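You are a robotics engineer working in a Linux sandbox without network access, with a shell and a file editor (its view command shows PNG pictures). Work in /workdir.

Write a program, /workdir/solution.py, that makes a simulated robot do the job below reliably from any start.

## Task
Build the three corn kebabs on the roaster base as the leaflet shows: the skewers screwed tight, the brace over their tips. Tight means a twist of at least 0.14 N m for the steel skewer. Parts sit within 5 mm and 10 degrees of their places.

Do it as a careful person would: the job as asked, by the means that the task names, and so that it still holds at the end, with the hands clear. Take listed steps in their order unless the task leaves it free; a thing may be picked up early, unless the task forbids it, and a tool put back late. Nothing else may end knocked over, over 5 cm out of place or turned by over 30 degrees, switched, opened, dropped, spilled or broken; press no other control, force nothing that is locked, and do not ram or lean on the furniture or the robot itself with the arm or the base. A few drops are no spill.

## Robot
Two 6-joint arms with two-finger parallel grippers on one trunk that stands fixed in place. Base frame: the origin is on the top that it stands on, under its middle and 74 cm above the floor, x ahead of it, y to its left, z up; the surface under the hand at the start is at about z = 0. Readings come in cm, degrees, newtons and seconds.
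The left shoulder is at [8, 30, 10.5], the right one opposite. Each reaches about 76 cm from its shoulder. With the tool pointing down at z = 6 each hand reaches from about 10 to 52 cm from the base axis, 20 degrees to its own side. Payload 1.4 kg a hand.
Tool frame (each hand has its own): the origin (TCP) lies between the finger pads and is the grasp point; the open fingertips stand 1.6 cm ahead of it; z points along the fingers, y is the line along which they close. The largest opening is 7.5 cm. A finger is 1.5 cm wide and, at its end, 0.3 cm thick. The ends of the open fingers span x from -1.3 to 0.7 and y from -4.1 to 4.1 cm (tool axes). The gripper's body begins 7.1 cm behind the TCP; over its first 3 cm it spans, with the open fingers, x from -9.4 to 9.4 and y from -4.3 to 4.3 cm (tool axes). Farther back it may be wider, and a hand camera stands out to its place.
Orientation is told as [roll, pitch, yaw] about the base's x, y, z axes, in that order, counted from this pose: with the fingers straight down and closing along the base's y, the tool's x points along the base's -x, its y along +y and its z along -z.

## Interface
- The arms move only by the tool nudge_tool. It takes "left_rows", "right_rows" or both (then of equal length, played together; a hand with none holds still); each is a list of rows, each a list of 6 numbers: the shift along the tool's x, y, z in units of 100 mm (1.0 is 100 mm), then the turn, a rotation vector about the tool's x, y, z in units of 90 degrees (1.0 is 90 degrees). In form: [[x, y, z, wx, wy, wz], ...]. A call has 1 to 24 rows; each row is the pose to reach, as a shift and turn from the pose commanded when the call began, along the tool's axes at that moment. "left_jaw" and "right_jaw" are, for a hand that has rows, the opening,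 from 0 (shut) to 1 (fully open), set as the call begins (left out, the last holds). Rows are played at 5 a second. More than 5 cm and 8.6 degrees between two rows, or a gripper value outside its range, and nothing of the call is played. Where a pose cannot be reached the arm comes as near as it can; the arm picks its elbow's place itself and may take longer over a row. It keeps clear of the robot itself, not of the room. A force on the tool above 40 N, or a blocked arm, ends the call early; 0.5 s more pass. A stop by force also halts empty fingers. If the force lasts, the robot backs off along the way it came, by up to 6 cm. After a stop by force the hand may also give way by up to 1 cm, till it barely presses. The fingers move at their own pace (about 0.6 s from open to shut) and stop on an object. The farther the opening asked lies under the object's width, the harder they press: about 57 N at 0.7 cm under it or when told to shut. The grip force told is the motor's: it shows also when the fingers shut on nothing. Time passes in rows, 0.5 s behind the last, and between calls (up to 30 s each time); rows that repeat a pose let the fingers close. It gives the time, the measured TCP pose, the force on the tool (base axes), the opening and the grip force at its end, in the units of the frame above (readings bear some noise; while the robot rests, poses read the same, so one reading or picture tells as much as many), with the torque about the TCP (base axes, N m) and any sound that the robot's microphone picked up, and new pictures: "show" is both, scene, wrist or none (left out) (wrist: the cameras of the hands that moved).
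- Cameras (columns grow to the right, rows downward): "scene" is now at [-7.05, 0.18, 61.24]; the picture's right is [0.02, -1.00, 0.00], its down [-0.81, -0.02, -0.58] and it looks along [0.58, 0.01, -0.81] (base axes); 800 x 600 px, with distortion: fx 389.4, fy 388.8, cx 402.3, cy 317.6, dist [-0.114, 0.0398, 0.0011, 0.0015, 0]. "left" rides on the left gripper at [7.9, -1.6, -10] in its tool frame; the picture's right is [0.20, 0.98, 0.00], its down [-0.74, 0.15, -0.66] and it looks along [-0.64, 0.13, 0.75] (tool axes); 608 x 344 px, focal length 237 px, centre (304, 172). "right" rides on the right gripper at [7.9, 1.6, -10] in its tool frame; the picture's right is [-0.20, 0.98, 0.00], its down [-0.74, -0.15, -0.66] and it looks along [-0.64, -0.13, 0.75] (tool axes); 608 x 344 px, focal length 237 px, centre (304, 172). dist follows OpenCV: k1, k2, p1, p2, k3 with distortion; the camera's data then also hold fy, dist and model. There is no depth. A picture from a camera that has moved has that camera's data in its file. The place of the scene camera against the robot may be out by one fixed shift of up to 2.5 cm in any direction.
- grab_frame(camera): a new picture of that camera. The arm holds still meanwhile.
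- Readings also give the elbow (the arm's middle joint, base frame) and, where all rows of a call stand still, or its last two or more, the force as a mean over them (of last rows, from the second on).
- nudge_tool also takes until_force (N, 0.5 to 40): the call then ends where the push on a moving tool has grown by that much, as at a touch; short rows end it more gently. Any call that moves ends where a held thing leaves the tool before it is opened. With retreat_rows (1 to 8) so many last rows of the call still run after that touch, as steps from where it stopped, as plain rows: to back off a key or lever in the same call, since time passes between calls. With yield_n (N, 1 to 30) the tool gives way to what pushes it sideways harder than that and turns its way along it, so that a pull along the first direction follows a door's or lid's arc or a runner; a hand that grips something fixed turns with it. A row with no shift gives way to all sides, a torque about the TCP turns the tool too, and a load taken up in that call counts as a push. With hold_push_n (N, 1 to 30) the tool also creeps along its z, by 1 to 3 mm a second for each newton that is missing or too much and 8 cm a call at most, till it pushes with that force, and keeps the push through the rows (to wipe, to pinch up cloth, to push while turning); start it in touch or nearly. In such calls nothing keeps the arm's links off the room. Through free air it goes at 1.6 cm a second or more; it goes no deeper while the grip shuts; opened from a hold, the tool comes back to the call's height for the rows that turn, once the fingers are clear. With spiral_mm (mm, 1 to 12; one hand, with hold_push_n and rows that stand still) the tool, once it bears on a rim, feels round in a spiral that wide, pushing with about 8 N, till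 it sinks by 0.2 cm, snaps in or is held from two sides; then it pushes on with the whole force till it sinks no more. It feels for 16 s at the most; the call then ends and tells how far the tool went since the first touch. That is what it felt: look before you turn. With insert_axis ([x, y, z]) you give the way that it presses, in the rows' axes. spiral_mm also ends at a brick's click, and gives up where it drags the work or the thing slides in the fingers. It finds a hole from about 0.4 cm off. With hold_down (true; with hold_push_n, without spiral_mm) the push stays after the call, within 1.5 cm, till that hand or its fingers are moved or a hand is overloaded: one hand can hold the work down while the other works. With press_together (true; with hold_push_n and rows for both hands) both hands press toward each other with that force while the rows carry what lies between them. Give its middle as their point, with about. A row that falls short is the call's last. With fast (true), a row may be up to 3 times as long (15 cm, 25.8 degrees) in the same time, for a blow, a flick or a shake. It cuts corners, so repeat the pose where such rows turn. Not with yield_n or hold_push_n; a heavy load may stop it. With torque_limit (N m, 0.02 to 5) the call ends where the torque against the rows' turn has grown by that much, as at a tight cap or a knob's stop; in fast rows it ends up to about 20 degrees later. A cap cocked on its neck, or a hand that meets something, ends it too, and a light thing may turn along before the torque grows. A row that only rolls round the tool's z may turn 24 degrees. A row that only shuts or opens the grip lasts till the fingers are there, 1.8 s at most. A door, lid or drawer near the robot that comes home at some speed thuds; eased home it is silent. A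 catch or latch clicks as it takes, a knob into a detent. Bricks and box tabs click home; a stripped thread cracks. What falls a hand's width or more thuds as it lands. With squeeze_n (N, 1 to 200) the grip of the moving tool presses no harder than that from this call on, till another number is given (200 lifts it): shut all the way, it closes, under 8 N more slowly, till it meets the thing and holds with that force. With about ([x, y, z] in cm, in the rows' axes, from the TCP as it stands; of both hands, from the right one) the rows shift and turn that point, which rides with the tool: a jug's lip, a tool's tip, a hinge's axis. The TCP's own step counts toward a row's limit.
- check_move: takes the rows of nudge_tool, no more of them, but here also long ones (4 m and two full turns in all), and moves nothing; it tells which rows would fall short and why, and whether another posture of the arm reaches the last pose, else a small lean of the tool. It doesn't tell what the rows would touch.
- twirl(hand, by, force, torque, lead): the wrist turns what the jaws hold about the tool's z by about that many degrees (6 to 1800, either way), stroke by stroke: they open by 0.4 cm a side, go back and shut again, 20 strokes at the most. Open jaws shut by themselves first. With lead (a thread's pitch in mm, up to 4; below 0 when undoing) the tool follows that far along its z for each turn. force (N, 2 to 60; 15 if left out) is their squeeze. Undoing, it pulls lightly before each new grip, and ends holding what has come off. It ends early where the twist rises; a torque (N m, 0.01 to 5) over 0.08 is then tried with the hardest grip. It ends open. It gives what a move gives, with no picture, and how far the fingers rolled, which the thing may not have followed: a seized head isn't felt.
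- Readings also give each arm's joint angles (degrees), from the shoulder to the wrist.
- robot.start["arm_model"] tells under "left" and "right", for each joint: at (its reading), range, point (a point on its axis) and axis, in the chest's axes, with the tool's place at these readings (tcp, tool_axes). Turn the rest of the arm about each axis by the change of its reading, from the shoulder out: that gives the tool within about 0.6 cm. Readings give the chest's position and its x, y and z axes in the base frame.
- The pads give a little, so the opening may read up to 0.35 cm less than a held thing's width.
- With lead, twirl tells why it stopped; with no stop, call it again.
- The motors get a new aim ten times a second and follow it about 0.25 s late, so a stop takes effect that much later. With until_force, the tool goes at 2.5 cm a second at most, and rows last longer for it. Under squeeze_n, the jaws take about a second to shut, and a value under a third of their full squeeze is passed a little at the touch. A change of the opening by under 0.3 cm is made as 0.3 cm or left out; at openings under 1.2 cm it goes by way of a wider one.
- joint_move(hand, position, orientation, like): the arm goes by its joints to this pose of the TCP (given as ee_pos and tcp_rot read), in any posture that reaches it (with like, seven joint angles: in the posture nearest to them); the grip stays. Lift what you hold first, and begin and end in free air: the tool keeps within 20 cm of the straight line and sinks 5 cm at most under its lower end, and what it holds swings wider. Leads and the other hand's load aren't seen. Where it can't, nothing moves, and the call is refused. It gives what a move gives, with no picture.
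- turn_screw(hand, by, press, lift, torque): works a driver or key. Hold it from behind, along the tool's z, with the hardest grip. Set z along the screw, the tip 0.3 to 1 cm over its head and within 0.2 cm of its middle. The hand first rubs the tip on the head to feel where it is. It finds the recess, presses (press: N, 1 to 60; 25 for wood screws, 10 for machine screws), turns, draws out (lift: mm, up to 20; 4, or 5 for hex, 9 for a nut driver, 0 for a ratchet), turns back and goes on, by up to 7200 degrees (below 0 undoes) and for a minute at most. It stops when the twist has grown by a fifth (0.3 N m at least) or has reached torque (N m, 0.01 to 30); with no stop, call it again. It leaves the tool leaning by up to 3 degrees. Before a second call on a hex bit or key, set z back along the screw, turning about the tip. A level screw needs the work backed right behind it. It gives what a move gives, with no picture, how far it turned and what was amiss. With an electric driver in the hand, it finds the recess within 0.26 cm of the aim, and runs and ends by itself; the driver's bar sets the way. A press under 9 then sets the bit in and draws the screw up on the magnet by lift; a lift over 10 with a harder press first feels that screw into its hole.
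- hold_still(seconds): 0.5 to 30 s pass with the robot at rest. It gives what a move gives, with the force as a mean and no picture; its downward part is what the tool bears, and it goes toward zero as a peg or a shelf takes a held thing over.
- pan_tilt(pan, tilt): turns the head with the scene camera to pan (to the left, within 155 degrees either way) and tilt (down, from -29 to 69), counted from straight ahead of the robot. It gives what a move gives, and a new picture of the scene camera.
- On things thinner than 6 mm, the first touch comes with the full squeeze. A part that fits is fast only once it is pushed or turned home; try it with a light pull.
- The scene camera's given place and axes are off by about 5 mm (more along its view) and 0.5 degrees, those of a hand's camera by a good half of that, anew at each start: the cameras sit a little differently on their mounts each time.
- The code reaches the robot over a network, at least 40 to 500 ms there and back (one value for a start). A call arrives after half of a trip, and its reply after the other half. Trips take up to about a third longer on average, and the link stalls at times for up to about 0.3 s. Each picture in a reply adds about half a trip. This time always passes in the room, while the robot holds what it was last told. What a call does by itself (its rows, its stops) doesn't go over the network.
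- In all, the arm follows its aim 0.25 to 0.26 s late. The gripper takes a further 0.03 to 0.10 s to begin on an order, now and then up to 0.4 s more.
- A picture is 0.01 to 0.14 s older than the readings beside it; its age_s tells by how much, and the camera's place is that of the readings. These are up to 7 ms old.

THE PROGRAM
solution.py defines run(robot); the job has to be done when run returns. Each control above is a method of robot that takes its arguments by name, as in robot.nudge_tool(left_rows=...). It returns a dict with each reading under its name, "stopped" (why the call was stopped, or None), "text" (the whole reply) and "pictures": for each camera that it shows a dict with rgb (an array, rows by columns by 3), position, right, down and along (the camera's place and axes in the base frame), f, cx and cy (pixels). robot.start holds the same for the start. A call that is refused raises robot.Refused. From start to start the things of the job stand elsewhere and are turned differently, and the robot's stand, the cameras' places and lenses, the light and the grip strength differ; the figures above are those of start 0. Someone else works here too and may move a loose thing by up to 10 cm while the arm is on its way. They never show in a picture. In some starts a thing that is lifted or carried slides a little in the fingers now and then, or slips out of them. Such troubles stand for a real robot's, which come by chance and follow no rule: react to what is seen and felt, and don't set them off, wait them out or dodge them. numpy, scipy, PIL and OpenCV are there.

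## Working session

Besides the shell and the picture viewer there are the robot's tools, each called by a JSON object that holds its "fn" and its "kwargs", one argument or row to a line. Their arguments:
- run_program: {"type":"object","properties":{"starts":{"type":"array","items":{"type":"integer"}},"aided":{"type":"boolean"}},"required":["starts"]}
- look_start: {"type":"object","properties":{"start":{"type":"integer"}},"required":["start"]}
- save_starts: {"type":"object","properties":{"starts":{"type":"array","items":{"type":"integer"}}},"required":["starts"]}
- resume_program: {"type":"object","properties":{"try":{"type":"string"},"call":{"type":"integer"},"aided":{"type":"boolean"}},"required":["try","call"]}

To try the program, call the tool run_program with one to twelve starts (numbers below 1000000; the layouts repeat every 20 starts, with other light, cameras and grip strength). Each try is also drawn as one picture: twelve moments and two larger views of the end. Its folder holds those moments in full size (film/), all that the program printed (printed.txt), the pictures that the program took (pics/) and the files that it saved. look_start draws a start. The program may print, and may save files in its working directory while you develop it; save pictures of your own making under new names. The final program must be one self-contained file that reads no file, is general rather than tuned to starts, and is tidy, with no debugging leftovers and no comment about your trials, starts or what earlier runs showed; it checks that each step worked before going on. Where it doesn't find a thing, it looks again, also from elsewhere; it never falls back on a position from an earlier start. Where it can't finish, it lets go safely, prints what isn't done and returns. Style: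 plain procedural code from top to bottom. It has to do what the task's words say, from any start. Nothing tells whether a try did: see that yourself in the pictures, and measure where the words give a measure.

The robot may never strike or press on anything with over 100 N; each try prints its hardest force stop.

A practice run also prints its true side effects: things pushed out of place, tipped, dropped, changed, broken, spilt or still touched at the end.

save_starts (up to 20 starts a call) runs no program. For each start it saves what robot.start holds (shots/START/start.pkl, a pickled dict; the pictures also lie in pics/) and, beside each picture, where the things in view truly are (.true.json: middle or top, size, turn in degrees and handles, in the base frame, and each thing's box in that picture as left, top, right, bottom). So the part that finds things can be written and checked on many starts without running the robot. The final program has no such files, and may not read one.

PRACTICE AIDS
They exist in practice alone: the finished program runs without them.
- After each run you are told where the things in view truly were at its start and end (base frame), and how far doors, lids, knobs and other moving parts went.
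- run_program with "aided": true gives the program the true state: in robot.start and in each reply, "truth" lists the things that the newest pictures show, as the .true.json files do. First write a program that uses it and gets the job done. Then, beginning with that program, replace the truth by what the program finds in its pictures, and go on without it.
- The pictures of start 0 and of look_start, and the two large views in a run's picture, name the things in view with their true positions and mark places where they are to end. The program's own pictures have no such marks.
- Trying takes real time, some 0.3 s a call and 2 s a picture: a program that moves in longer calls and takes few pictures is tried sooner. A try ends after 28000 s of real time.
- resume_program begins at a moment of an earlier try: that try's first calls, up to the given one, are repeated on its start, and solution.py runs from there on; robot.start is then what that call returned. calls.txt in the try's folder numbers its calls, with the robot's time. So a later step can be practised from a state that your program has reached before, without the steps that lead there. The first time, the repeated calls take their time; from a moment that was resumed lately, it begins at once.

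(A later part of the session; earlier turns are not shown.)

```bash
cd /workdir && cat src/a_kin.py src/b_view.py
```

```text
"""Builds the three corn kebabs: skewers screwed on, four layers of rounds, the brace on top.

Lengths are in cm, angles in degrees, forces in N. A pose is (point, 3x3 matrix of axes).
"""
from itertools import islice, product
from types import SimpleNamespace

import cv2
import numpy as np
from scipy import sparse
from scipy.sparse.csgraph import connected_components, dijkstra
from scipy.sparse.linalg import spsolve
from scipy.spatial import ConvexHull, KDTree
from scipy.spatial.distance import cdist
from scipy.spatial.transform import Rotation

HANDS = ("left", "right")
SIDE = {"left": 1, "right": -1}
UP = np.array([0.0, 0.0, 1.0])
TOOL_DOWN = np.diag([-1.0, 1.0, -1.0])
JOINT_LOW = np.array([-148.0, -88, 2, -88, -88, -118])
JOINT_HIGH = np.array([148.0, 118, 175, 88, 88, 118])
FULL_OPEN = 7.5

S = SimpleNamespace()  # what the program knows about the robot and the table


# ---------------------------------------------------------------- geometry and kinematics

def unit(v):
    return v / np.maximum(np.linalg.norm(v, axis=-1, keepdims=True), 1e-9)


def norm(v):
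    return float(np.linalg.norm(v))


def turn(vector):
    """The matrix of a rotation vector."""
    return Rotation.from_rotvec(vector, degrees=True).as_matrix()


def turn_of(matrix):
    return Rotation.from_matrix(matrix).as_rotvec(degrees=True)


def about(axis, angle):
    """The turn about the base's x (0), y (1) or z (2)."""
    c, s = np.cos(np.radians(angle)), np.sin(np.radians(angle))
    i, j = (axis + 1) % 3, (axis + 2) % 3
    m = np.eye(3)
    m[i, i], m[i, j], m[j, i], m[j, j] = c, -s, s, c
    return m


def heading(angle):
    return np.array([np.cos(np.radians(angle)), np.sin(np.radians(angle)), 0.0])


def bearing(v):
    return float(np.degrees(np.arctan2(v[1], v[0])))


def wrap(angle, period=360):
    return (angle + period / 2) % period - period / 2


def tool_axes(yaw, pitch, roll=0.0):
    """The fingers point down, swung by pitch toward the heading yaw; the camera trails."""
    return about(2, yaw) @ about(1, -pitch) @ about(0, roll) @ TOOL_DOWN


def shoulder(hand):
    return np.array([6.0, 30.0 * SIDE[hand], 10.5])


def linkage(hand, q):
    """The shoulder, elbow, wrist pitch joint, wrist and TCP, and the tool's axes."""
    swing = about(2, q[0])
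    first = shoulder(hand) + 2 * swing[:, 0]
    elbow = first + swing @ about(1, q[1]) @ [0, 0, 26.4]
    knuckle = elbow + swing @ about(1, q[1] + q[2] - 90) @ [24.5, 0, 6]
    axes = swing @ about(1, q[1] + q[2] + q[3] - 180)
    wrist = knuckle - 7.4 * axes[:, 2]
    axes = axes @ about(0, q[4]) @ about(2, q[5]) @ TOOL_DOWN
    return np.array([first, elbow, knuckle, wrist, wrist + axes @ [4.4, 0, 16.63]]), axes


def forward(hand, q):
    points, axes = linkage(hand, q)
    return points[4], axes


def inverse(hand, point, axes):
    """The six joint angles for a pose; beyond reach the elbow's angle is out of its range."""
    wrist = point - axes @ [4.4, 0, 16.63] - shoulder(hand)
    swing = bearing(wrist)
    z = about(2, -swing) @ axes[:, 2]
    pitch, side = np.arctan2(-z[0], -z[2]), np.degrees(np.arcsin(np.clip(z[1], -1, 1)))
    rest = (about(2, swing) @ about(1, np.degrees(pitch)) @ about(0, side) @ TOOL_DOWN).T @ axes
    out, high = norm(wrist[:2]) - 2 + 7.4 * np.sin(pitch), wrist[2] + 7.4 * np.cos(pitch)
    upper, fore, crook = 26.4, np.hypot(24.5, 6), np.arctan2(6, 24.5)
    cosine = (out ** 2 + high ** 2 - upper ** 2 - fore ** 2) / (2 * upper * fore)
    bend = np.arccos(np.clip(cosine, -1, 1))
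    lift = np.arctan2(out, high) - np.arctan2(fore * np.sin(bend), upper + fore * np.cos(bend))
    lift, elbow, pitch = np.degrees([lift, bend + crook, pitch])
    return np.array([swing, lift, elbow if cosine < 0.97 else -90.0, pitch + 180 - lift - elbow,
                     side, -bearing(rest[:, 0])])


def joint_error(hand, q, fault):
    """How far the joints truly lie from their readings: fixed offsets, and sag under the weight."""
    points, axes = linkage(hand, q)
    middles = np.vstack([(points[:3] + points[1:4]) / 2, points[3] + 6 * axes[:, 2]])
    weights = np.array([13.0, 10, 4.5, 11])
    load = [weights[j:] @ (middles[j:] - points[j]) @ heading(q[0]) / 100 for j in range(3)]
    load += [weights[3] * 0.06 * (axes[:, 2] @ heading(q[0] + 90)) * -1]
    return fault[:6] + np.r_[0, fault[6:10] * load, 0]


def true_pose(hand, q, fault=None):
    """Where the tool truly is at the joint readings q."""
    fault = S.fault[hand] if fault is None else fault
    point, axes = forward(hand, q + joint_error(hand, q, fault))
    tilt = turn(fault[13:16])
    return shoulder(hand) + fault[10:13] + tilt @ (point - shoulder(hand)), tilt @ axes


def joints_for(hand, point, axes):
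    """The joint readings at which the tool truly has this pose."""
    fault = S.fault[hand]
    tilt = turn(fault[13:16]).T
    q = inverse(hand, shoulder(hand) + tilt @ (point - shoulder(hand) - fault[10:13]), tilt @ axes)
    return q - joint_error(hand, q, fault)


def joint_room(q):
    return float(min((q - JOINT_LOW).min(), (JOINT_HIGH - q).min()))


# ---------------------------------------------------------------- pictures, and fitting shapes to them

# The right hand's camera and the straight edges of its open gripper, in tool axes.
# The left hand is the mirror image. The first five edges ride with the finger at -y.
CAMERA_EYE = np.array([7.86, 1.63, -10.01])
CAMERA_AXES = turn([-29.499, -36.244, 96.816])
GRIPPER_EDGES = np.array([
    [0.88, -3.90, 0.82, 0.86, -4.32, -1.43], [0.88, -4.41, -1.78, 0.88, -5.74, -4.90],
    [0.84, -5.88, -5.32, 0.84, -5.88, -6.94], [-0.59, -3.72, 1.12, -4.19, -3.72, -3.77],
    [0.78, -2.62, -6.51, 0.77, -0.68, -6.51], [0.85, 3.92, 0.72, 0.86, 4.29, -1.35],
    [0.84, 4.45, -1.83, 0.88, 5.98, -5.56], [0.84, 6.05, -5.75, 0.86, 6.03, -6.31],
    [-1.02, 3.71, 1.51, -4.97, 3.77, -5.07], [-0.06, 0.24, -7.12, -0.05, 2.78, -7.12]]).reshape(-1, 2, 3)


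def box(xs, ys, zs):
    return [[x, y, z] for x in xs for y in ys for z in zs]


# The convex parts of that hand; a finger is given as when it is shut.
FINGER_WAIST = box((-3.6, 0.9), (0, 1.15), (-2.6,))
FINGER_PARTS = [ConvexHull(box((-1.0, 0.9), (0, 0.3), (1.6,)) + FINGER_WAIST),
                ConvexHull(FINGER_WAIST + box((-9.4, 0.9), (0, 2.3), (-5.5, -7.1)))]
BODY_PARTS = [ConvexHull(box((-9.4, 0.9), (-4.3, 4.3), (-6.4, -10.2))),
              ConvexHull(box((-8, -0.8), (-2, 2), (-10, -20)) + box((-6.4, -2.4), (-3.6, 3.6), (-10, -20))),
              ConvexHull(box((6.8, 10), (0.1, 3.3), (-9.1, -12.3))),
              ConvexHull(box((-2,), (-0.2, 0.8), (-11, -12.1)) + box((7,), (1, 2), (-10.8, -11.9)))]


def mirror(hand):
    return np.array([1.0, -SIDE[hand], 1.0])


def camera_on_tool(hand, mount):
    flip = mirror(hand)
    return CAMERA_EYE * flip + mount[:3], turn(mount[3:6]) @ (flip[:, None] * CAMERA_AXES * [flip[1], 1, 1])


def project(view, points):
    local = (np.asarray(points) - view.eye) @ view.axes
    return local[..., :2] / np.maximum(local[..., 2:], 0.5) * view.f + view.middle


def rays(view, pixels):
    flat = (np.asarray(pixels, float) - view.middle) / view.f
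    return unit(np.concatenate([flat, np.ones_like(flat[..., :1])], -1) @ view.axes.T)


def at_height(view, pixels, height):
    ray = rays(view, pixels)
    return view.eye + ray * (height - view.eye[2]) / np.minimum(ray[..., 2:], -1e-3)


def sample(image, pixels):
    """The image's values at an array of pixel places (zero outside)."""
    row = pixels.astype(np.float32).reshape(1, -1, 2)
    values = [cv2.remap(image, row[:, k:k + 30000], None, cv2.INTER_LINEAR) for k in range(0, row.shape[1], 30000)]
    return np.concatenate(values, 1).reshape(pixels.shape[:-1] + image.shape[2:]).astype(np.float32)


def make_view(name, picture, arms):
    """A picture, free of distortion, with the pose of its camera. arms: each hand's joints and opening."""
    rgb, middle = picture["rgb"], np.array([picture["cx"], picture["cy"]]) - 0.5
    frame = np.ones(rgb.shape[:2], np.uint8)
    if picture.get("dist") is not None:
        lens = np.array([[picture["f"], 0, middle[0]], [0, picture["fy"], middle[1]], [0, 0, 1]])
        plain = np.array([[picture["f"], 0, middle[0]], [0, picture["f"], middle[1]], [0, 0, 1]])
        maps = cv2.initUndistortRectifyMap(lens, np.array(picture["dist"]), None, plain, rgb.shape[1::-1], cv2.CV_32FC1)
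        rgb, frame = cv2.remap(rgb, *maps, cv2.INTER_CUBIC), cv2.remap(frame, *maps, cv2.INTER_NEAREST)
    left, _, right = np.linalg.svd(np.array([picture["right"], picture["down"], picture["along"]]).T)
    view = SimpleNamespace(name=name, image=cv2.GaussianBlur(rgb, (0, 0), 0.5), frame=frame, middle=middle, arms=arms,
                           told=(np.array(picture["position"], float), left @ right, picture["f"]))
    place_view(view)
    return view


def camera_pose(view, fault, slack=0.0):
    """The eye, axes and focal length of a view, given the faults of its arm or of the head."""
    eye, axes, f = view.told
    if view.name == "scene":
        return eye + fault[:3], turn(fault[3:6]) @ axes, f
    point, tool = true_pose(view.name, view.arms[view.name][0] + slack, fault)
    eye, axes = camera_on_tool(view.name, fault[16:22])
    return point + tool @ eye, tool @ axes, f * (1 + fault[22])


def hide(view, points):
    """Marks the part of a picture that these points span as covered."""
    cv2.fillConvexPoly(view.free, cv2.convexHull(np.round(project(view, points)).astype(np.int32)), 0)
    view.fields = {}


def place_view(view, slack=0.0):
    """Works out the camera's pose, and which part of its picture the robot does not cover."""
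    view.eye, view.axes, view.f = camera_pose(view, S.fault[view.name], slack)
    view.free = view.frame.copy()
    for hand in HANDS if view.name == "scene" else [view.name]:
        q, width = view.arms[hand]
        view.tool = true_pose(hand, q + slack)
        parts = [(part.points + [0, width / 2, 0]) * [1, side, 1] for part in FINGER_PARTS for side in (1, -1)]
        for part in parts + [part.points for part in BODY_PARTS[:4 if view.name == "scene" else 1]]:
            hide(view, view.tool[0] + (part * mirror(hand)) @ view.tool[1].T)
        if view.name == "scene":
            knots = np.vstack([shoulder(hand) * [1, 1, 0], linkage(hand, q)[0][:4]])
            girth = unit(lattice((1, 1), (1, 1), (1, 1)))
            for ends, radius in zip(zip(knots, knots[1:]), (4.5, 4.2, 3.6, 3.6)):
                hide(view, np.vstack([end + radius * girth for end in ends]))
    view.free = cv2.erode(view.free, np.ones((3, 3)))


def shows(view, points):
    """Whether the points lie in the part of the picture that is not covered."""
    points = np.reshape(points, (-1, 3))
    return (sample(view.free, project(view, points)) > 0.5) & ((points - view.eye) @ view.axes[:, 2] > 3)


def nearest_views(views, point, count=8):
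    return sorted([view for view in views if shows(view, point)[0]], key=lambda v: norm(v.eye - point) / v.f)[:count]


def rim(centre, axis, radius, eye, part="all", count=16):
    """Points on a circle: all of it, or the arc that is near to or far from the eye."""
    toward = eye - centre - axis * ((eye - centre) @ axis) + 1e-6
    first = unit(toward)
    limit = np.arccos(min(radius / norm(toward), 0.99))
    if part == "all":
        angles = np.linspace(-np.pi, np.pi, 2 * count, endpoint=False)
    elif part == "near":
        angles = np.linspace(-0.9, 0.9, count) * limit
    else:
        angles = np.pi + np.linspace(-0.95, 0.95, count) * (np.pi - limit)
    return centre + radius * (np.outer(np.cos(angles), first) + np.outer(np.sin(angles), np.cross(axis, first)))


def flanks(foot, axis, radius, low, high, eye, count=6):
    """The two straight outlines of a cylinder."""
    across = unit(np.cross(axis, eye - foot)) * radius
    line = foot + np.outer(np.linspace(low, high, count), axis)
    return [line + across, line - across]


def outline(view, shape, x):
    """The pixels of a shape's curves, their normals and where each curve ends."""
    curves = [project(view, curve) for curve in shape(x, view)]
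    normals = [unit(np.gradient(curve, axis=0)[:, ::-1] * [1, -1]) for curve in curves]
    return np.vstack(curves), np.vstack(normals), np.cumsum([len(curve) for curve in curves])


def nearest_edges(view, shape, x, span):
    """For each point of the outline, the edge of the picture across it, and that edge's weight."""
    pixels, normals, ends = outline(view, shape, x)
    steps = np.arange(-span - 1, span + 1.01, 0.5)
    places = pixels[:, None] + steps[:, None] * normals[:, None]
    profiles = sample(view.image, places)
    slopes = np.split(profiles[:, 2:] - profiles[:, :-2], ends[:-1])
    slopes = np.linalg.norm(np.vstack([cv2.blur(part, (1, 3), borderType=cv2.BORDER_REPLICATE) for part in slopes]), axis=2)
    peaks = (slopes[:, 1:-1] >= slopes[:, 2:]) & (slopes[:, 1:-1] >= slopes[:, :-2])
    best = (peaks * np.sqrt(slopes[:, 1:-1]) * np.exp(-0.5 * (steps[2:-2] / span) ** 2)).argmax(1)
    before, top, after = (slopes[np.arange(len(best)), best + k] for k in range(3))
    offsets = steps[best + 2] + 0.25 * np.clip((before - after) / (before - 2 * top + after - 1e-6), -2, 2)
    seen = sample(view.free, places).min(1) > 0.99
    return pixels + offsets[:, None] * normals, normals, seen * peaks.any(1) * np.clip((top - 3) / 12, 0, 1), seen


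def fit(views, shape, start, spread, spans=(4, 3, 2, 1.5), prior=None):
    """The parameters that lay a shape's curves on the pictures' edges, and the share that then lies on one."""
    x, spread = np.array(start, float), np.array(spread, float)
    prior = x.copy() if prior is None else prior
    loose = np.flatnonzero(spread)
    for span in spans:
        targets, normals, weights, seen = map(np.concatenate, zip(*[nearest_edges(v, shape, x, span) for v in views]))
        trials = np.vstack([x, x + 0.01 * np.diag(spread)[loose]])
        pixels = np.array([np.vstack([project(v, np.vstack(shape(trial, v))) for v in views]) for trial in trials])
        slope = ((pixels[1:] - pixels[0]) * normals).sum(2).T * 100
        gap = ((targets - pixels[0]) * normals).sum(1)
        step = np.zeros(len(loose))
        for _ in range(4):
            weighted = slope.T * weights / (1 + ((gap - slope @ step) * 3 / span) ** 2)
            step = np.linalg.solve(weighted @ slope + np.eye(len(loose)),
                                   weighted @ gap - (x - prior)[loose] / spread[loose])
        x[loose] += step * spread[loose]
    return x, float((weights * (abs(gap - slope @ step) < 0.8)).sum() / max(seen.sum(), 0.2 * len(seen)))


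def edge_field(view, blur):
    """The direction of the edges near each pixel (as a doubled angle), of length 1000 at a clear edge."""
    if blur not in view.fields:
        gx, gy = cv2.Sobel(view.image, cv2.CV_32F, 1, 0) / 8, cv2.Sobel(view.image, cv2.CV_32F, 0, 1) / 8
        xx, xy, yy = (gx * gx).sum(2), (gx * gy).sum(2), (gy * gy).sum(2)
        field = np.dstack([xx - yy, 2 * xy]) * (view.free / (xx + yy + 60))[..., None]
        view.fields[blur] = (cv2.GaussianBlur(field, (0, 0), blur) * 1000).astype(np.int16)
    return view.fields[blur]


def along_edges(view, pixels, directions, blur):
    """From 1 where an edge runs in the given direction to -1 where one runs across it."""
    field, (u, v) = sample(edge_field(view, blur), pixels) / 1000, np.moveaxis(unit(directions), -1, 0)
    return field[..., 0] * (v * v - u * u) - field[..., 1] * 2 * u * v


def lie_along(views, points, tangents, blur):
    """How well each row of points, with its tangents, lies along the pictures' edges."""
    total = 0
    for view in views:
        pixels = project(view, points)
        total = total + along_edges(view, pixels, project(view, points + 0.05 * tangents) - pixels, blur).mean(-1)
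    return total / max(len(views), 1)


def lattice(*ranges):
    """All combinations of offsets; a range is (reach, step), or 0 for none."""
    axes = [np.arange(-r[0], r[0] + 1e-6, r[1]) if r else [0.0] for r in ranges]
    return np.stack(np.meshgrid(*axes, indexing="ij"), -1).reshape(-1, len(ranges))


def match(views, shape, x, offsets, blur=1.0):
    """How well the shape lies along edges at each of these small changes of its parameters."""
    x, used, total = np.array(x, float), np.flatnonzero(offsets.any(0)), 0
    for view in views:
        pixels, normals, _ = outline(view, shape, x)
        slope = [project(view, np.vstack(shape(x + 0.01 * np.eye(len(x))[k], view))) - pixels for k in used]
        places = pixels + np.tensordot(offsets[:, used], np.array(slope).reshape(len(used), len(pixels), 2) * 100, 1)
        total = total + along_edges(view, places, normals[:, ::-1] * [1, -1], blur).mean(1)
    return total / len(views)


def search(views, shape, x, offsets, blur=1.0):
    scores = match(views, shape, x, offsets, blur)
    return x + offsets[scores.argmax()], float(scores.max())
```

```bash
cd /workdir && cat src/c_cal.py src/d_move.py
```

```text
# ---------------------------------------------------------------- calibration

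# How large the faults may be. An arm: joint offsets, sag, place and tilt of its foot,
# shift and turn of its camera, focal length. The head: shift and turn of its camera.
ARM_SPREAD = np.array([0.01, 0.5, 0.5, 3, 2, 3, 0.015, 0.015, 0.1, 0.12] + [2] * 6 + [0.08] * 3 + [0.2] * 3 + [0.002])
HEAD_SPREAD = np.array([1.5] * 3 + [0.7] * 3)
USUAL_FAULT = np.r_[np.zeros(6), 0.04, 0.02, 0.38, 0.75, np.zeros(13)]
JOINT_SLACK = np.array([0.13, 0.08, 0.08, 0.08, 0.08, 0.08])


def find_mount(hand, views):
    """How the camera sits on the hand, from the edges of the open fingers."""
    eye, axes = camera_on_tool(hand, np.zeros(6))
    image = np.median([view.image for view in views], axis=0).astype(np.uint8)
    still = SimpleNamespace(image=image, free=np.ones(image.shape[:2], np.uint8), fields={},
                            eye=eye, axes=axes, f=views[0].told[2], middle=views[0].middle)
    lines = [np.linspace(a, b, 14) for a, b in GRIPPER_EDGES * mirror(hand)]

    def shape(x, view):
        return [(line - eye - x[:3]) @ turn(x[3:]) + eye for line in lines]

    x, _ = search([still], shape, np.zeros(6), lattice((0.9, 0.06), (0.9, 0.06), (0.9, 0.06), 0, 0, 0), 1.5)
    return fit([still], shape, x, [0.3] * 6)[0]


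def feature_tracks(views):
    """Spots that several pictures show: rows of (view, spot, column, row), and the spots' places."""
    sift = cv2.SIFT_create(1200, contrastThreshold=0.015, enable_precise_upscale=True)
    pixels, marks = [], []
    for view in views:
        mask = cv2.erode(view.free, np.ones((15, 15)))
        keys, found = sift.detectAndCompute(cv2.cvtColor(view.image, cv2.COLOR_RGB2GRAY), mask)
        small = [k for k, key in enumerate(keys) if key.size < 12]
        pixels.append(np.array([keys[k].pt for k in small]).reshape(-1, 2))
        marks.append(np.sqrt(found[small] / found[small].sum(1, keepdims=True)) if small else np.zeros((0, 128)))
    first = np.cumsum([0] + [len(p) for p in pixels])
    links = []
    for i, j in zip(*np.tril_indices(len(views), -1)):
        if min(len(marks[i]), len(marks[j])) < 15:
            continue
        gaps = 1 - marks[i] @ marks[j].T
        two = np.partition(gaps, 1, axis=1)
        partner = gaps.argmin(1)
        own = np.flatnonzero((two[:, 0] < 0.6 * two[:, 1]) & (gaps.argmin(0)[partner] == np.arange(len(gaps))))
        if len(own) < 12:
            continue
        flat = [(pixels[k][chosen] - views[k].middle) / views[k].f for k, chosen in ((i, own), (j, partner[own]))]
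        _, agree = cv2.findEssentialMat(*flat, np.eye(3), cv2.RANSAC, 0.999, 0.003)
        if agree is not None and agree.sum() >= 12:
            own = own[agree.ravel() > 0]
            links += zip(first[i] + own, first[j] + partner[own])
    graph = sparse.coo_matrix((np.ones(len(links)), np.array(links, int).reshape(-1, 2).T), shape=(first[-1],) * 2)
    labels = connected_components(graph, directed=False)[1]
    owner = np.repeat(np.arange(len(views)), np.diff(first))
    lines = np.vstack([rays(view, p) for view, p in zip(views, pixels)])
    eyes, pixels = np.array([view.eye for view in views])[owner], np.vstack(pixels)
    rows, spots = [], []
    for label in np.flatnonzero(np.bincount(labels) >= 3):
        track = np.flatnonzero(labels == label)
        across = np.eye(3) - lines[track, :, None] * lines[track, None, :]
        if len(set(owner[track])) < 0.9 * len(track) or np.linalg.eigvalsh(across.mean(0))[0] < 0.005:
            continue
        spot = np.linalg.solve(across.sum(0), np.einsum("nij,nj->i", across, eyes[track]))
        if norm(spot - [40, 0, 10]) < 65 and (((spot - eyes[track]) * lines[track]).sum(1) > 5).all():
            rows += [(owner[k], len(spots), *pixels[k]) for k in track]
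            spots.append(spot)
    return np.array(rows), np.array(spots)


def drift(hand, fault):
    """The mean shift and turn of the true TCP against its readings where the hand usually works,
    in units of their usual size: the arm's readings are zeroed there."""
    offsets = lattice((6, 12), (6, 12), (4, 8))
    places = offsets + [34, 30 * SIDE[hand], 10]
    errors = np.array([true_pose(hand, inverse(hand, place, TOOL_DOWN), fault)[0] - place for place in places])
    return np.r_[errors.mean(0) / 0.07, np.degrees(np.cross(offsets, errors).mean(0)) / 58 / 0.15]


def calibrate(views):
    """Finds the faults of both arms and of the head's camera with which all the pictures agree."""
    for hand in HANDS:
        S.fault[hand][16:22] = find_mount(hand, [view for view in views if view.name == hand])
    for view in views:
        place_view(view)
    rows, spots = feature_tracks(views)
    if len(spots) < 40:
        return False
    which, spot, count = rows[:, 0].astype(int), rows[:, 1].astype(int), len(rows)
    prior = np.concatenate([S.fault["left"], S.fault["right"], S.fault["scene"], np.zeros(6 * len(views))])
    spread = np.concatenate([ARM_SPREAD, ARM_SPREAD, HEAD_SPREAD, np.tile(JOINT_SLACK, len(views))])
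    faults = dict(zip(HANDS + ("scene",), np.split(np.arange(2 * len(ARM_SPREAD) + 6), len(ARM_SPREAD) * np.array([1, 2]))))
    slacks = np.arange(len(prior) - 6 * len(views), len(prior)).reshape(-1, 6)
    x = prior.copy()
    for scale in (20, 10, 6, 4, 3, 2, 1.5, 1, 1, 0.7, 0.5, 0.5, 0.5):
        poses, chain = [], np.zeros((7 * len(views), len(x)))
        for i, view in enumerate(views):
            poses.append(camera_pose(view, x[faults[view.name]], x[slacks[i]]))
            for k in np.r_[faults[view.name], slacks[i]]:
                y = x.copy()
                y[k] += 0.01 * spread[k]
                eye, axes, f = camera_pose(view, y[faults[view.name]], y[slacks[i]])
                change = np.r_[eye - poses[i][0], np.radians(turn_of(axes @ poses[i][1].T)), f - poses[i][2]]
                chain[7 * i:7 * i + 7, k] = 100 * change
        eyes, axes, f = (np.array(part)[which] for part in zip(*poses))
        reach = spots[spot] - eyes
        local = np.einsum("nij,ni->nj", axes, reach)
        flat = local[:, :2] / local[:, 2:]
        miss = flat * f[:, None] + np.array([view.middle for view in views])[which] - rows[:, 2:]
        weight = 2 / np.sqrt(1 + (miss ** 2).sum(1) / scale ** 2) * (np.linalg.norm(miss, axis=1) < 5 * scale)
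        by_spot = np.concatenate([np.tile(np.eye(2), (count, 1, 1)), -flat[..., None]], 2) @ axes.transpose(0, 2, 1)
        by_spot *= (f / local[:, 2])[:, None, None]
        by_view = np.concatenate([-by_spot, np.cross(by_spot, reach[:, None]), flat[..., None]], 2)
        by_view, by_spot = (sparse.bsr_matrix((block * weight[:, None, None], index, np.arange(count + 1)),
                                              shape=(2 * count, block.shape[2] * size)).tocsr()
                            for block, index, size in ((by_view, which, len(views)), (by_spot, spot, len(spots))))
        drifts, by_fault = [drift(hand, x[faults[hand]]) for hand in HANDS], np.zeros((2, 6, len(x)))
        for i, hand in enumerate(HANDS):
            trials = x[faults[hand]] + 0.01 * np.diag(ARM_SPREAD)
            by_fault[i][:, faults[hand]] = 100 * np.transpose([drift(hand, trial) - drifts[i] for trial in trials])
        whole = sparse.bmat([[by_view @ sparse.csr_matrix(chain), by_spot], [sparse.csr_matrix(np.vstack(by_fault)), None]])
        hold = np.r_[np.ones(len(x)), np.full(spots.size, 0.01)]
        pull = np.r_[(x - prior) / spread, np.zeros(spots.size)]
        step = -spsolve((whole.T @ whole + sparse.diags(hold)).tocsc(),
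                        whole.T @ np.r_[(miss * weight[:, None]).ravel(), np.ravel(drifts)] + pull)
        x += step[:len(x)] * spread
        spots += step[len(x):].reshape(-1, 3)
    for name in faults:
        S.fault[name] = x[faults[name]]
    for view, slack in zip(views, slacks):
        place_view(view, x[slack])
    S.spots = spots[np.bincount(spot, np.linalg.norm(miss, axis=1) < 0.7, len(spots)) >= 3]
    note("calibrated", len(S.spots), "spots", np.percentile(np.linalg.norm(miss, axis=1), [50, 75]), "slack", x[slacks[[v.name != "scene" for v in views]]].std(0))  #dev
    return np.median(np.linalg.norm(miss, axis=1)) < 0.8


# ---------------------------------------------------------------- moving

class Trouble(Exception):
    """A step did not work."""


def told_pose(hand):
    axes = Rotation.from_euler("xyz", S.reply[hand + "_tcp_rot"], degrees=True).as_matrix() @ TOOL_DOWN
    return np.array(S.reply[hand + "_ee_pos"]), axes


def joints(hand):
    return inverse(hand, *told_pose(hand))


def pose(hand):
    return true_pose(hand, joints(hand))


def opening(hand):
    return S.reply[hand + "_width"]


def force(hand):
    return np.array(S.reply[hand + "_ft_force"])


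def torque(hand):
    return np.array(S.reply[hand + "_wrist_torque"])


def play(hand, path, jaw=None, **options):
    """One call through these joint angles. Tells why it was stopped, if it was."""
    point, axes = forward(hand, S.command[hand])
    poses = [forward(hand, q) for q in path]
    options[hand + "_rows"] = [np.r_[axes.T @ (p - point) / 10, turn_of(axes.T @ a) / 90].tolist() for p, a in poses]
    if jaw is not None:
        options[hand + "_jaw"] = float(np.clip(jaw / FULL_OPEN, 0, 1))
    S.reply = S.robot.nudge_tool(**options)
    lost = S.reply["stopped"] or norm(poses[-1][0] - told_pose(hand)[0]) > 3
    S.command[hand] = joints(hand) if lost else path[-1]
    if lost:
        S.goal[hand] = joints(hand)
    return S.reply["stopped"]


def pace(hand, path, step):
    """A path of joint angles cut anew into rows of even length that ease in and out."""
    poses = [forward(hand, q) for q in path]
    lengths = [max(norm(b[0] - a[0]) / step, norm(turn_of(a[1].T @ b[1])) / min(8, 4 * step), 1e-6)
               for a, b in zip(poses, poses[1:])]
    done = np.r_[0, np.cumsum(lengths)]
    weights = np.r_[0.5, np.ones(max(int(np.ceil(done[-1] - 1.25)), 0)), 0.5, 0.25] if done[-1] > 0.3 else np.ones(1)
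    stops = np.cumsum(weights) / weights.sum() * done[-1]
    return np.array([np.interp(stops, done, column) for column in np.array(path).T]).T


def follow(hand, path, step=3.5, wait=0, jaw=None, **options):
    """Takes the hand along a path of joint angles that begins at its last goal."""
    offset = S.command[hand] - S.goal[hand]
    rows = pace(hand, [S.goal[hand]] + list(path), step)
    rows = rows + offset * (abs(rows - S.goal[hand]) < 0.5)
    rows = [S.command[hand]] * wait + list(rows)
    S.goal[hand] = np.array(path[-1])
    for first in range(0, len(rows), 24):
        stopped = play(hand, rows[first:first + 24], jaw, **options)
        if stopped:
            return stopped
    return None


def line(hand, start, end):
    """The joint angles along a straight way between two poses."""
    swing = turn_of(start[1].T @ end[1])
    count = int(max(norm(end[0] - start[0]) / 1.5, norm(swing) / 5)) + 1
    return [joints_for(hand, start[0] + (end[0] - start[0]) * k / count, start[1] @ turn(swing * k / count))
            for k in range(1, count + 1)]


def goal(hand):
    return true_pose(hand, S.goal[hand])


def move(hand, point, axes=None, **options):
    """Takes the tool along a straight line to a pose."""
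    start = goal(hand)
    path = line(hand, start, (np.array(point, float), start[1] if axes is None else axes))
    if min(joint_room(q) for q in path) < 0:
        raise Trouble(f"the {hand} hand does not reach {np.round(point)}")
    return follow(hand, path, **options)


def settle(hand, within=0.07, ahead=np.zeros(3)):
    """Works against the joints' friction until the point ahead of the TCP is at its goal."""
    for _ in range(5):
        (point, axes), (wanted, wanted_axes) = pose(hand), goal(hand)
        if norm(point + axes @ ahead - wanted - wanted_axes @ ahead) < within:
            return
        offset = np.clip(S.command[hand] - joints(hand), -1.2, 1.2)
        play(hand, [S.goal[hand] + offset])


def grip(hand, width, squeeze=200, rows=4):
    play(hand, [S.command[hand]] * rows, width, squeeze_n=squeeze)
    return opening(hand)


def look(name):
    picture = S.robot.grab_frame(camera=name)["pictures"][name]
    return make_view(name, picture, {hand: (joints(hand), opening(hand)) for hand in HANDS})


def begin(robot):
    S.robot, S.reply = robot, robot.start
    S.fault = {"left": USUAL_FAULT.copy(), "right": USUAL_FAULT.copy(), "scene": np.zeros(6)}
    S.command = {hand: joints(hand) for hand in HANDS}
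    S.goal = dict(S.command)
    S.held = {hand: None for hand in HANDS}
    S.loose, S.built, S.boards, S.fixed = [], [], [], NOTHING
```

```bash
cd /workdir && cat src/e_shapes.py src/f_find.py
```

```text
# ---------------------------------------------------------------- the parts' shapes
# A part's place is six numbers: the middle of its underside, its lean toward x and y, and its yaw.

BOARD = 1.2
BASE_RADIUS, RIM_TOP, STUD_CIRCLE, BOSS_TOP, STUD_TOP = 9.95, 1.8, 5.2, 1.27, 2.25
SKEWER, NUT_RADIUS, NUT_HEIGHT, ROD = 13.5, 1.27, 1.95, 0.23
PLATE, KNOB_RADIUS, KNOB_LOW, KNOB_TOP = 0.35, 1.2, 2.3, 4.0
ROUNDS = {"corn": (2.3, 2.2), "zucchini": (1.92, 1.8), "sausage": (1.53, 2.0)}  # radius and height
HOLE = 0.32
LAYERS = ("corn", "zucchini", "sausage", "corn")


def axes_of(x):
    return turn([-x[4], x[3], 0]) @ about(2, x[5])


def axis_of(x):
    angle = np.hypot(x[3], x[4]) / 180
    return np.array([*np.radians(x[3:5]) * np.sinc(angle), np.cos(np.pi * angle)])


def place_of(point, axes):
    x = np.r_[point, unit(axes[:2, 2]) * np.degrees(np.arccos(np.clip(axes[2, 2], -1, 1))), 0]
    return np.r_[x[:5], bearing(axes_of(x).T @ axes[:, 0])]


def arc(radius, first=-180, last=165, count=24):
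    return radius * np.array([heading(angle) for angle in np.linspace(first, last, count)])


def cylinder(foot, axis, radius, height, eye, bevel=0.0):
    return [rim(foot + axis * height, axis, radius - bevel, eye, "far"), rim(foot, axis, radius - bevel, eye, "near"),
            *flanks(foot, axis, radius, 0.2, height - 0.2, eye, 4)]


def rod_shape(x, view, low=NUT_HEIGHT + 1.2):
    axis = axis_of(x)
    across, taper = unit(np.cross(axis, view.eye - x[:3])), np.linspace(0.15, 0.9, 4)[:, None]
    tip = [x[:3] + axis * (SKEWER - 0.8 + 0.8 * taper) + side * across * (ROD - 0.15 * taper) for side in (1, -1)]
    return flanks(x[:3], axis, ROD, low, SKEWER - 1, view.eye, 16) + tip


def skewer_shape(x, view):
    return cylinder(x[:3], axis_of(x), NUT_RADIUS, NUT_HEIGHT, view.eye) + rod_shape(x, view)


def studs(x):
    return np.array([x[:3] + STUD_CIRCLE * heading(x[5] + 120 * k) for k in range(3)])


def base_shape(x, view):
    top, eye = x[:3] + RIM_TOP * UP, view.eye
    curves = [rim(top, UP, BASE_RADIUS, eye, "far", 40), rim(top, UP, 9.5, eye, "all", 30)]
    for foot in studs(x):
        curves += [rim(foot + BOSS_TOP * UP, UP, 1.4, eye, "all", 12), rim(foot + 0.5 * UP, UP, 1.4, eye, "near", 10),
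                   rim(foot + STUD_TOP * UP, UP, 0.3, eye, "far", 6), *flanks(foot, UP, 0.3, 1.5, 2.1, eye, 3)]
    return curves


def round_shape(kind):
    radius, height = ROUNDS[kind]

    def shape(x, view):
        foot, axis = x[:3], axis_of(x)
        if (view.eye - foot) @ axis < height / 2:
            foot, axis = foot + height * axis, -axis
        face = foot + height * axis
        curves = cylinder(foot, axis, radius, height, view.eye, 0.15 if kind == "corn" else 0)
        curves.append(rim(face, axis, HOLE, view.eye, "all", 10))
        return curves if kind == "corn" else curves + [rim(face, axis, radius - 0.04, view.eye, "near")]
    return shape


BRACE_ARM = [arc(1.05, -135, 135, 12) + [STUD_CIRCLE, 0, 0], arc(0.4, -180, 150, 12) + [STUD_CIRCLE, 0, 0],
             np.linspace([1.9, 0.6, 0], [4.1, 0.6, 0], 6), np.linspace([1.9, -0.6, 0], [4.1, -0.6, 0], 6)]
BRACE_PLATE = [curve @ about(2, 120 * k) + PLATE * UP for k in range(3) for curve in BRACE_ARM]


def brace_shape(x, view):
    axes = axes_of(x)
    knob = flanks(x[:3], axes[:, 2], KNOB_RADIUS, KNOB_LOW + 0.2, KNOB_TOP - 0.5, view.eye)
    return [x[:3] + curve @ axes.T for curve in BRACE_PLATE] + knob


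SHAPES = {"skewer": skewer_shape, "brace": brace_shape, **{kind: round_shape(kind) for kind in ROUNDS}}

# ---------------------------------------------------------------- finding the parts

def on_table(points):
    return (points[..., 0] > 5) & (points[..., 0] < 65) & (abs(points[..., 1]) < 72)


def dark_dots(view):
    """The pixels of dark dots as big as a round's hole, with bright all round them."""
    if not hasattr(view, "dots"):
        bright = view.image.max(2).astype(np.float32)
        soft = cv2.GaussianBlur(bright, (0, 0), 1.0 if view.name == "scene" else 1.6)
        low = (soft == cv2.erode(soft, np.ones((5, 5)))) & (bright < 0.7 * cv2.dilate(bright, np.ones((13, 13))) - 5)
        pixels = np.argwhere(low & (view.free > 0))[:, ::-1].astype(float)
        places = at_height(view, pixels, 2.5)
        pixels, places = pixels[on_table(places)], places[on_table(places)]
        star = np.multiply.outer(np.linspace(0.35, 0.9, 6), [heading(a)[:2] for a in range(0, 360, 30)])
        scale = view.f / ((places - view.eye) @ view.axes[:, 2])
        view.dots = pixels
        if len(pixels):
            around = sample(bright, pixels[:, None, None] + scale[:, None, None, None] * star).max(1).min(1)
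            view.dots = pixels[sample(bright, pixels) < 0.68 * around - 5]
    return view.dots


def hole_places(views):
    """Where dark dots of the pictures meet at the height of a round, best first."""
    heights = np.arange(0.3, 4.4, 0.1)
    views = [view for view in views if len(dark_dots(view))]
    if not views:
        return np.zeros((0, 3))
    points = np.vstack([np.stack([at_height(view, view.dots, z) for z in heights], 1) for view in views])
    votes = -0.05 * abs(heights - 2.7)
    for view in views:
        gaps = KDTree(view.dots).query(project(view, points), distance_upper_bound=8)[0]
        votes = votes + np.exp(-0.5 * (gaps / 1.3) ** 2) * (0.5 if view.name == "scene" else 1)
    return peaks(points[np.arange(len(points)), votes.argmax(1)], votes.max(1), 1.2, 1.6, 50)


def peaks(points, scores, apart, least, most):
    """The best points, each some way from the better ones."""
    found = []
    while len(found) < most and scores.max() > least:
        found.append(points[scores.argmax()])
        scores = np.where(np.linalg.norm(points - found[-1], axis=1) < apart, -np.inf, scores)
    return found


def best_turn(views, pivot, curves, turns):
    """With which of the turns about a pivot these curves best lie along edges, and how well."""
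    points, tangents = np.vstack(curves), np.vstack([np.gradient(curve, axis=0) for curve in curves])
    points, tangents = pivot + points @ turns.transpose(0, 2, 1), tangents @ turns.transpose(0, 2, 1)
    scores = lie_along(views, points, tangents, 1.3)
    return turns[scores.argmax()], scores.max()


def has_colour(kind, rgb):
    """Whether these colours are those of the side of such a round."""
    red, green = np.moveaxis(np.log((rgb[..., :2] + 5) / (rgb[..., 1:] + 5)), -1, 0)
    glare = rgb[..., 1] > 235
    if kind == "corn":
        return (red > 0.05 - 0.1 * glare) & (red < 0.36) & (green > 0.5 + 0.5 * red - 0.25 * glare)
    return (red < 0.06) & (green > 0.35) & ~glare if kind == "zucchini" else red > 0.38


def colour_places(views, kind):
    """Where most pictures show the colour of such a round."""
    points = lattice((30, 0.6), (72, 0.6), 0) + [35, 0, 1.7]
    votes, seen = np.zeros(len(points)), np.zeros(len(points))
    for view in views:
        coloured = cv2.blur(has_colour(kind, view.image + np.float32(0)).astype(np.float32), (7, 7))
        visible = shows(view, points)
        votes, seen = votes + visible * sample(coloured, project(view, points)), seen + visible
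    return peaks(points, votes / (seen + 1), 3, 0.3, 12)


def coloured(kind, views, curves):
    """The share of a curve in each picture that has the colour of such a round."""
    hits = np.concatenate([has_colour(kind, sample(view.image, project(view, curve)))[shows(view, curve)]
                           for view, curve in zip(views, curves)])
    return hits.sum() / (len(hits) + 1)


def likeness(views, kind, x, share):
    """Above 1 if a shape that was fitted with this share of edges truly is such a part."""
    if kind not in ROUNDS:
        return share / 0.5
    (radius, height), axis = ROUNDS[kind], axis_of(x)
    centre = x[:3] + axis * height / 2
    side = coloured(kind, views, [rim(centre, axis, radius, view.eye, "near")[3:-3] for view in views])
    around = coloured(kind, views, [rim(centre, unit(view.eye - centre), radius + 1.3, view.eye) for view in views])
    S.col = side - around  #dev
    return min(share / 0.55, (side - around) / 0.3)


def part_at(views, kind, x):
    """Fits a part to the pictures, beginning at the place x."""
    spread = [0.3] * 3 + {"skewer": [2, 2, 0], "brace": [5, 5, 5]}.get(kind, [8, 8, 0])
    x, share = fit(views, SHAPES[kind], x, spread, (3, 2, 1.5, 1.5))
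    part = SimpleNamespace(kind=kind, x=x, share=share, likeness=likeness(views, kind, x, share))
    part.col = getattr(S, "col", 0)  #dev
    return part


def middle(part):
    return part.x[:3] + axis_of(part.x) * (ROUNDS[part.kind][1] / 2 if part.kind in ROUNDS else 1)


def underside(part):
    radius, height = ROUNDS.get(part.kind, (0, 0))
    axis = axis_of(part.x)
    return part.x[2] + min(0, height * axis[2]) - radius * norm(axis[:2])


def level(part):
    """A round that leans by less than a board's edge would make it lean lies flat."""
    if part.kind in ROUNDS and norm(part.x[3:5]) < 11:
        part.x = np.r_[middle(part) - ROUNDS[part.kind][1] / 2 * UP, 0, 0, 0]
    return part


def add_best(parts, guesses):
    """Adds the best of the guesses, if it is good, rests on the table or a board, and nothing else lies there."""
    guesses = [guess for guess in guesses if guess.likeness > 1 and -0.6 < underside(guess) < BOARD + 0.5]
    if guesses:
        best = max(guesses, key=lambda guess: guess.share)
        if all(norm(middle(best) - middle(part)) > 2.5 for part in parts):
            parts.append(level(best))


def find_rounds(views, holes, parts):
    """Most rounds show their hole; those that do not are found by their colour."""
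    turns = np.array([axes_of(x) for x in lattice(0, 0, 0, (40, 8), (40, 8), 0)])
    for hole in holes:
        near, guesses = nearest_views(views, hole, 6), []
        for kind, (radius, height) in ROUNDS.items():
            axes, score = best_turn(near, hole, [arc(min(radius, 2.15))], turns)
            if score > 0.2:
                guesses.append(part_at(near, kind, place_of(hole - height * axes[:, 2], axes)))
        add_best(parts, guesses)
    offsets = lattice((1.5, 0.25), (1.5, 0.25), (0.75, 0.25), 0, 0, 0)
    leans = np.c_[np.zeros((23, 3)), np.vstack([np.zeros(3), arc(28, 0, 324, 10), arc(90, 0, 165, 12)])]
    for kind, (radius, height) in ROUNDS.items():
        for point in colour_places(views, kind) if count(parts, kind) < 3 * LAYERS.count(kind) else []:
            if all(norm(point - middle(part)) > 3.2 for part in parts):
                near = nearest_views(views, point, 6)
                tries = [search(near, SHAPES[kind], x + np.r_[point - axis_of(x) * height / 2, 0, 0, 0], offsets)
                         for x in leans]
                add_best(parts, [part_at(near, kind, max(tries, key=lambda found: found[1])[0])])


def find_brace(views, holes, parts):
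    """Any hole that is not a round's may be one of the brace's three."""
    turns = np.array([axes_of(x) for x in lattice(0, 0, 0, (16, 8), (16, 8), (178, 4))])
    curves, guesses = [curve - [STUD_CIRCLE, 0, PLATE] for curve in BRACE_PLATE], []
    for hole in [hole for hole in holes if all(norm(hole - middle(part)) > 2 for part in parts)][:16]:
        axes, score = best_turn(nearest_views(views, hole, 6), hole, curves, turns)
        if score > 0.12:
            x = place_of(hole - axes @ [STUD_CIRCLE, 0, PLATE], axes)
            guesses.append(part_at(nearest_views(views, x[:3]), "brace", x))
    add_best(parts, guesses)


def find_skewers(views, parts):
    """Skewers that stand show as upright lines in all pictures."""
    feet = lattice((30, 0.3), (66, 0.3), 0) + [35, 0, 0]
    votes, seen = np.zeros(len(feet)), np.zeros(len(feet))
    for view in views:
        visible = shows(view, feet + 5 * UP)
        if visible.any():
            votes[visible] += lie_along([view], feet[visible, None] + np.outer([4.5, 7, 9.5, 12], UP), UP, 2)
        seen += visible
    for foot in peaks(feet, votes / (seen + 3), 2, 0.12, 10):
        near = nearest_views(views, foot + 4 * UP)
        x, _ = search(near, rod_shape, np.r_[foot, 0, 0, 0], lattice((0.5, 0.1), (0.5, 0.1), 0, 0, 0, 0))
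        add_best(parts, [part_at(near, "skewer", np.r_[x[:2], height, 0, 0, 0]) for height in (0, BOARD)])


def count(parts, kind):
    return sum(part.kind == kind for part in parts)


def find_parts(views):
    parts, holes = [], hole_places(views)
    find_skewers(views, parts)
    find_rounds(views, holes, parts)
    find_brace(views, holes, parts)
    return parts


def find_base(views):
    """The big dark dish, or None."""
    middles, ring = lattice((22, 0.8), (36, 0.8), 0) + [36, 0, RIM_TOP], arc(9.7)
    scores = lie_along(views, middles[:, None] + ring, np.cross(UP, ring), 2.5)
    guesses = []
    for point in peaks(middles, scores, 4, 0, 3):
        near = nearest_views(views, point, 10)
        x, _ = search(near, lambda x, view: base_shape(x, view)[:2], np.r_[point[:2], np.zeros(4)],
                      lattice((0.8, 0.1), (0.8, 0.1), 0, 0, 0, 0))
        bosses = [arc(1.4) + [STUD_CIRCLE, 0, BOSS_TOP]]
        axes, _ = best_turn(near, x[:3], [bosses[0] @ about(2, 120 * k) for k in range(3)],
                            np.array([about(2, yaw) for yaw in range(-60, 60, 2)]))
        guesses.append(fit(near, base_shape, place_of(x[:3], axes), [0.3, 0.3, 0.1, 0, 0, 3]))
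    x, share = max(guesses, key=lambda guess: guess[1], default=(None, 0))
    S.share = [g[1] for g in guesses]  #dev
    return x if share > 0.3 else None


def find_leaflet():
    """Balls that fill the leaflet, which is the steep plane on which most of the spots above the table lie."""
    spots, chance = S.spots[S.spots[:, 2] > 2], np.random.default_rng(0)
    corners = spots[chance.integers(len(spots), size=(500, 3))]
    normals = unit(np.cross(corners[:, 1] - corners[:, 0], corners[:, 2] - corners[:, 0]))
    on_plane = abs(np.einsum("nij,nj->ni", spots - corners[:, :1], normals)) < 0.3
    spots = spots[on_plane[(on_plane.sum(1) * (abs(abs(normals[:, 2]) - 0.4) < 0.35)).argmax()]]
    normal = np.linalg.svd(spots - spots.mean(0), full_matrices=False)[2][2]
    normal *= np.sign(normal[2])
    across = unit(np.cross(UP, normal))
    slope, spread = np.cross(normal, across), (spots - spots.mean(0)) @ across
    foot = spots.mean(0) - slope * spots[:, 2].mean() / slope[2] + across * (spread.min() + spread.max()) / 2
    grid = lattice((22, 2), (16, 2), 0) + [0, 16, -1.5]
    return balls(foot + grid @ [across, slope, normal], 2.0)


def find_board(views, side):
    """The middle, yaw and half sides of the cutting board on this side of the base."""
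    sizes = np.array([13.0, 12.0])
    corners = np.array([[1, 1], [-1, 1], [-1, -1], [1, -1], [1, 1]])

    def shape(x, view=None):
        points = np.c_[corners * x[3:5], np.zeros(5)] @ about(2, x[2]).T + [x[0], x[1], BOARD]
        return [np.linspace(a, b, 18)[1:-1] for a, b in zip(points, points[1:])]

    middles = lattice((12, 1), (12, 1), 0) + S.base[:3] + [0, 27 * side, 0]
    near, scores = nearest_views(views, middles.mean(0), 10), []
    for yaw in range(-20, 21, 4):
        curves = shape(np.r_[0, 0, yaw, sizes])
        tangents = np.vstack([np.gradient(curve, axis=0) for curve in curves])
        scores.append(lie_along(near, middles[:, None] + np.vstack(curves), tangents, 4))
    yaw, best = np.unravel_index(np.argmax(scores), np.shape(scores))
    x, _ = search(near, shape, np.r_[middles[best, :2], 4 * yaw - 20, sizes], lattice(*[(1, 0.5)] * 2, (3, 1), *[(1, 0.5)] * 2), 2.5)
    x, share = fit(near, shape, x, [0.5, 0.5, 2, 0.3, 0.3], (6, 4, 3, 2))
    S.share = share  #dev
    return x


def map_table(views):
    """Finds all that stands on the table."""
    S.base, S.loose = find_base(views), find_parts(views)
    if S.base is None:
        raise Trouble("the roaster base is not found")
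    S.boards = [find_board(views, side) for side in (1, -1)]
    known = np.vstack([find_leaflet(), balls(arc(9.5, 0, 354, 60) + S.base[:3] + 1.2 * UP, 0.65),
                       balls(studs(S.base) + 0.5 * UP, 1.4)]
                      + [balls(part.x[:3], 0.7) for part in S.loose if part.kind == "skewer"])
    spots, explained = S.spots[S.spots[:, 2] > 1.7], np.vstack([known] + [balls_of(part) for part in S.loose])
    spots = spots[(cdist(spots, explained[:, :3]) - explained[:, 3]).min(1) > 2]
    S.fixed = np.vstack([known, balls(spots[(cdist(spots, spots) < 4).sum(1) > 3], 1.8)])
```

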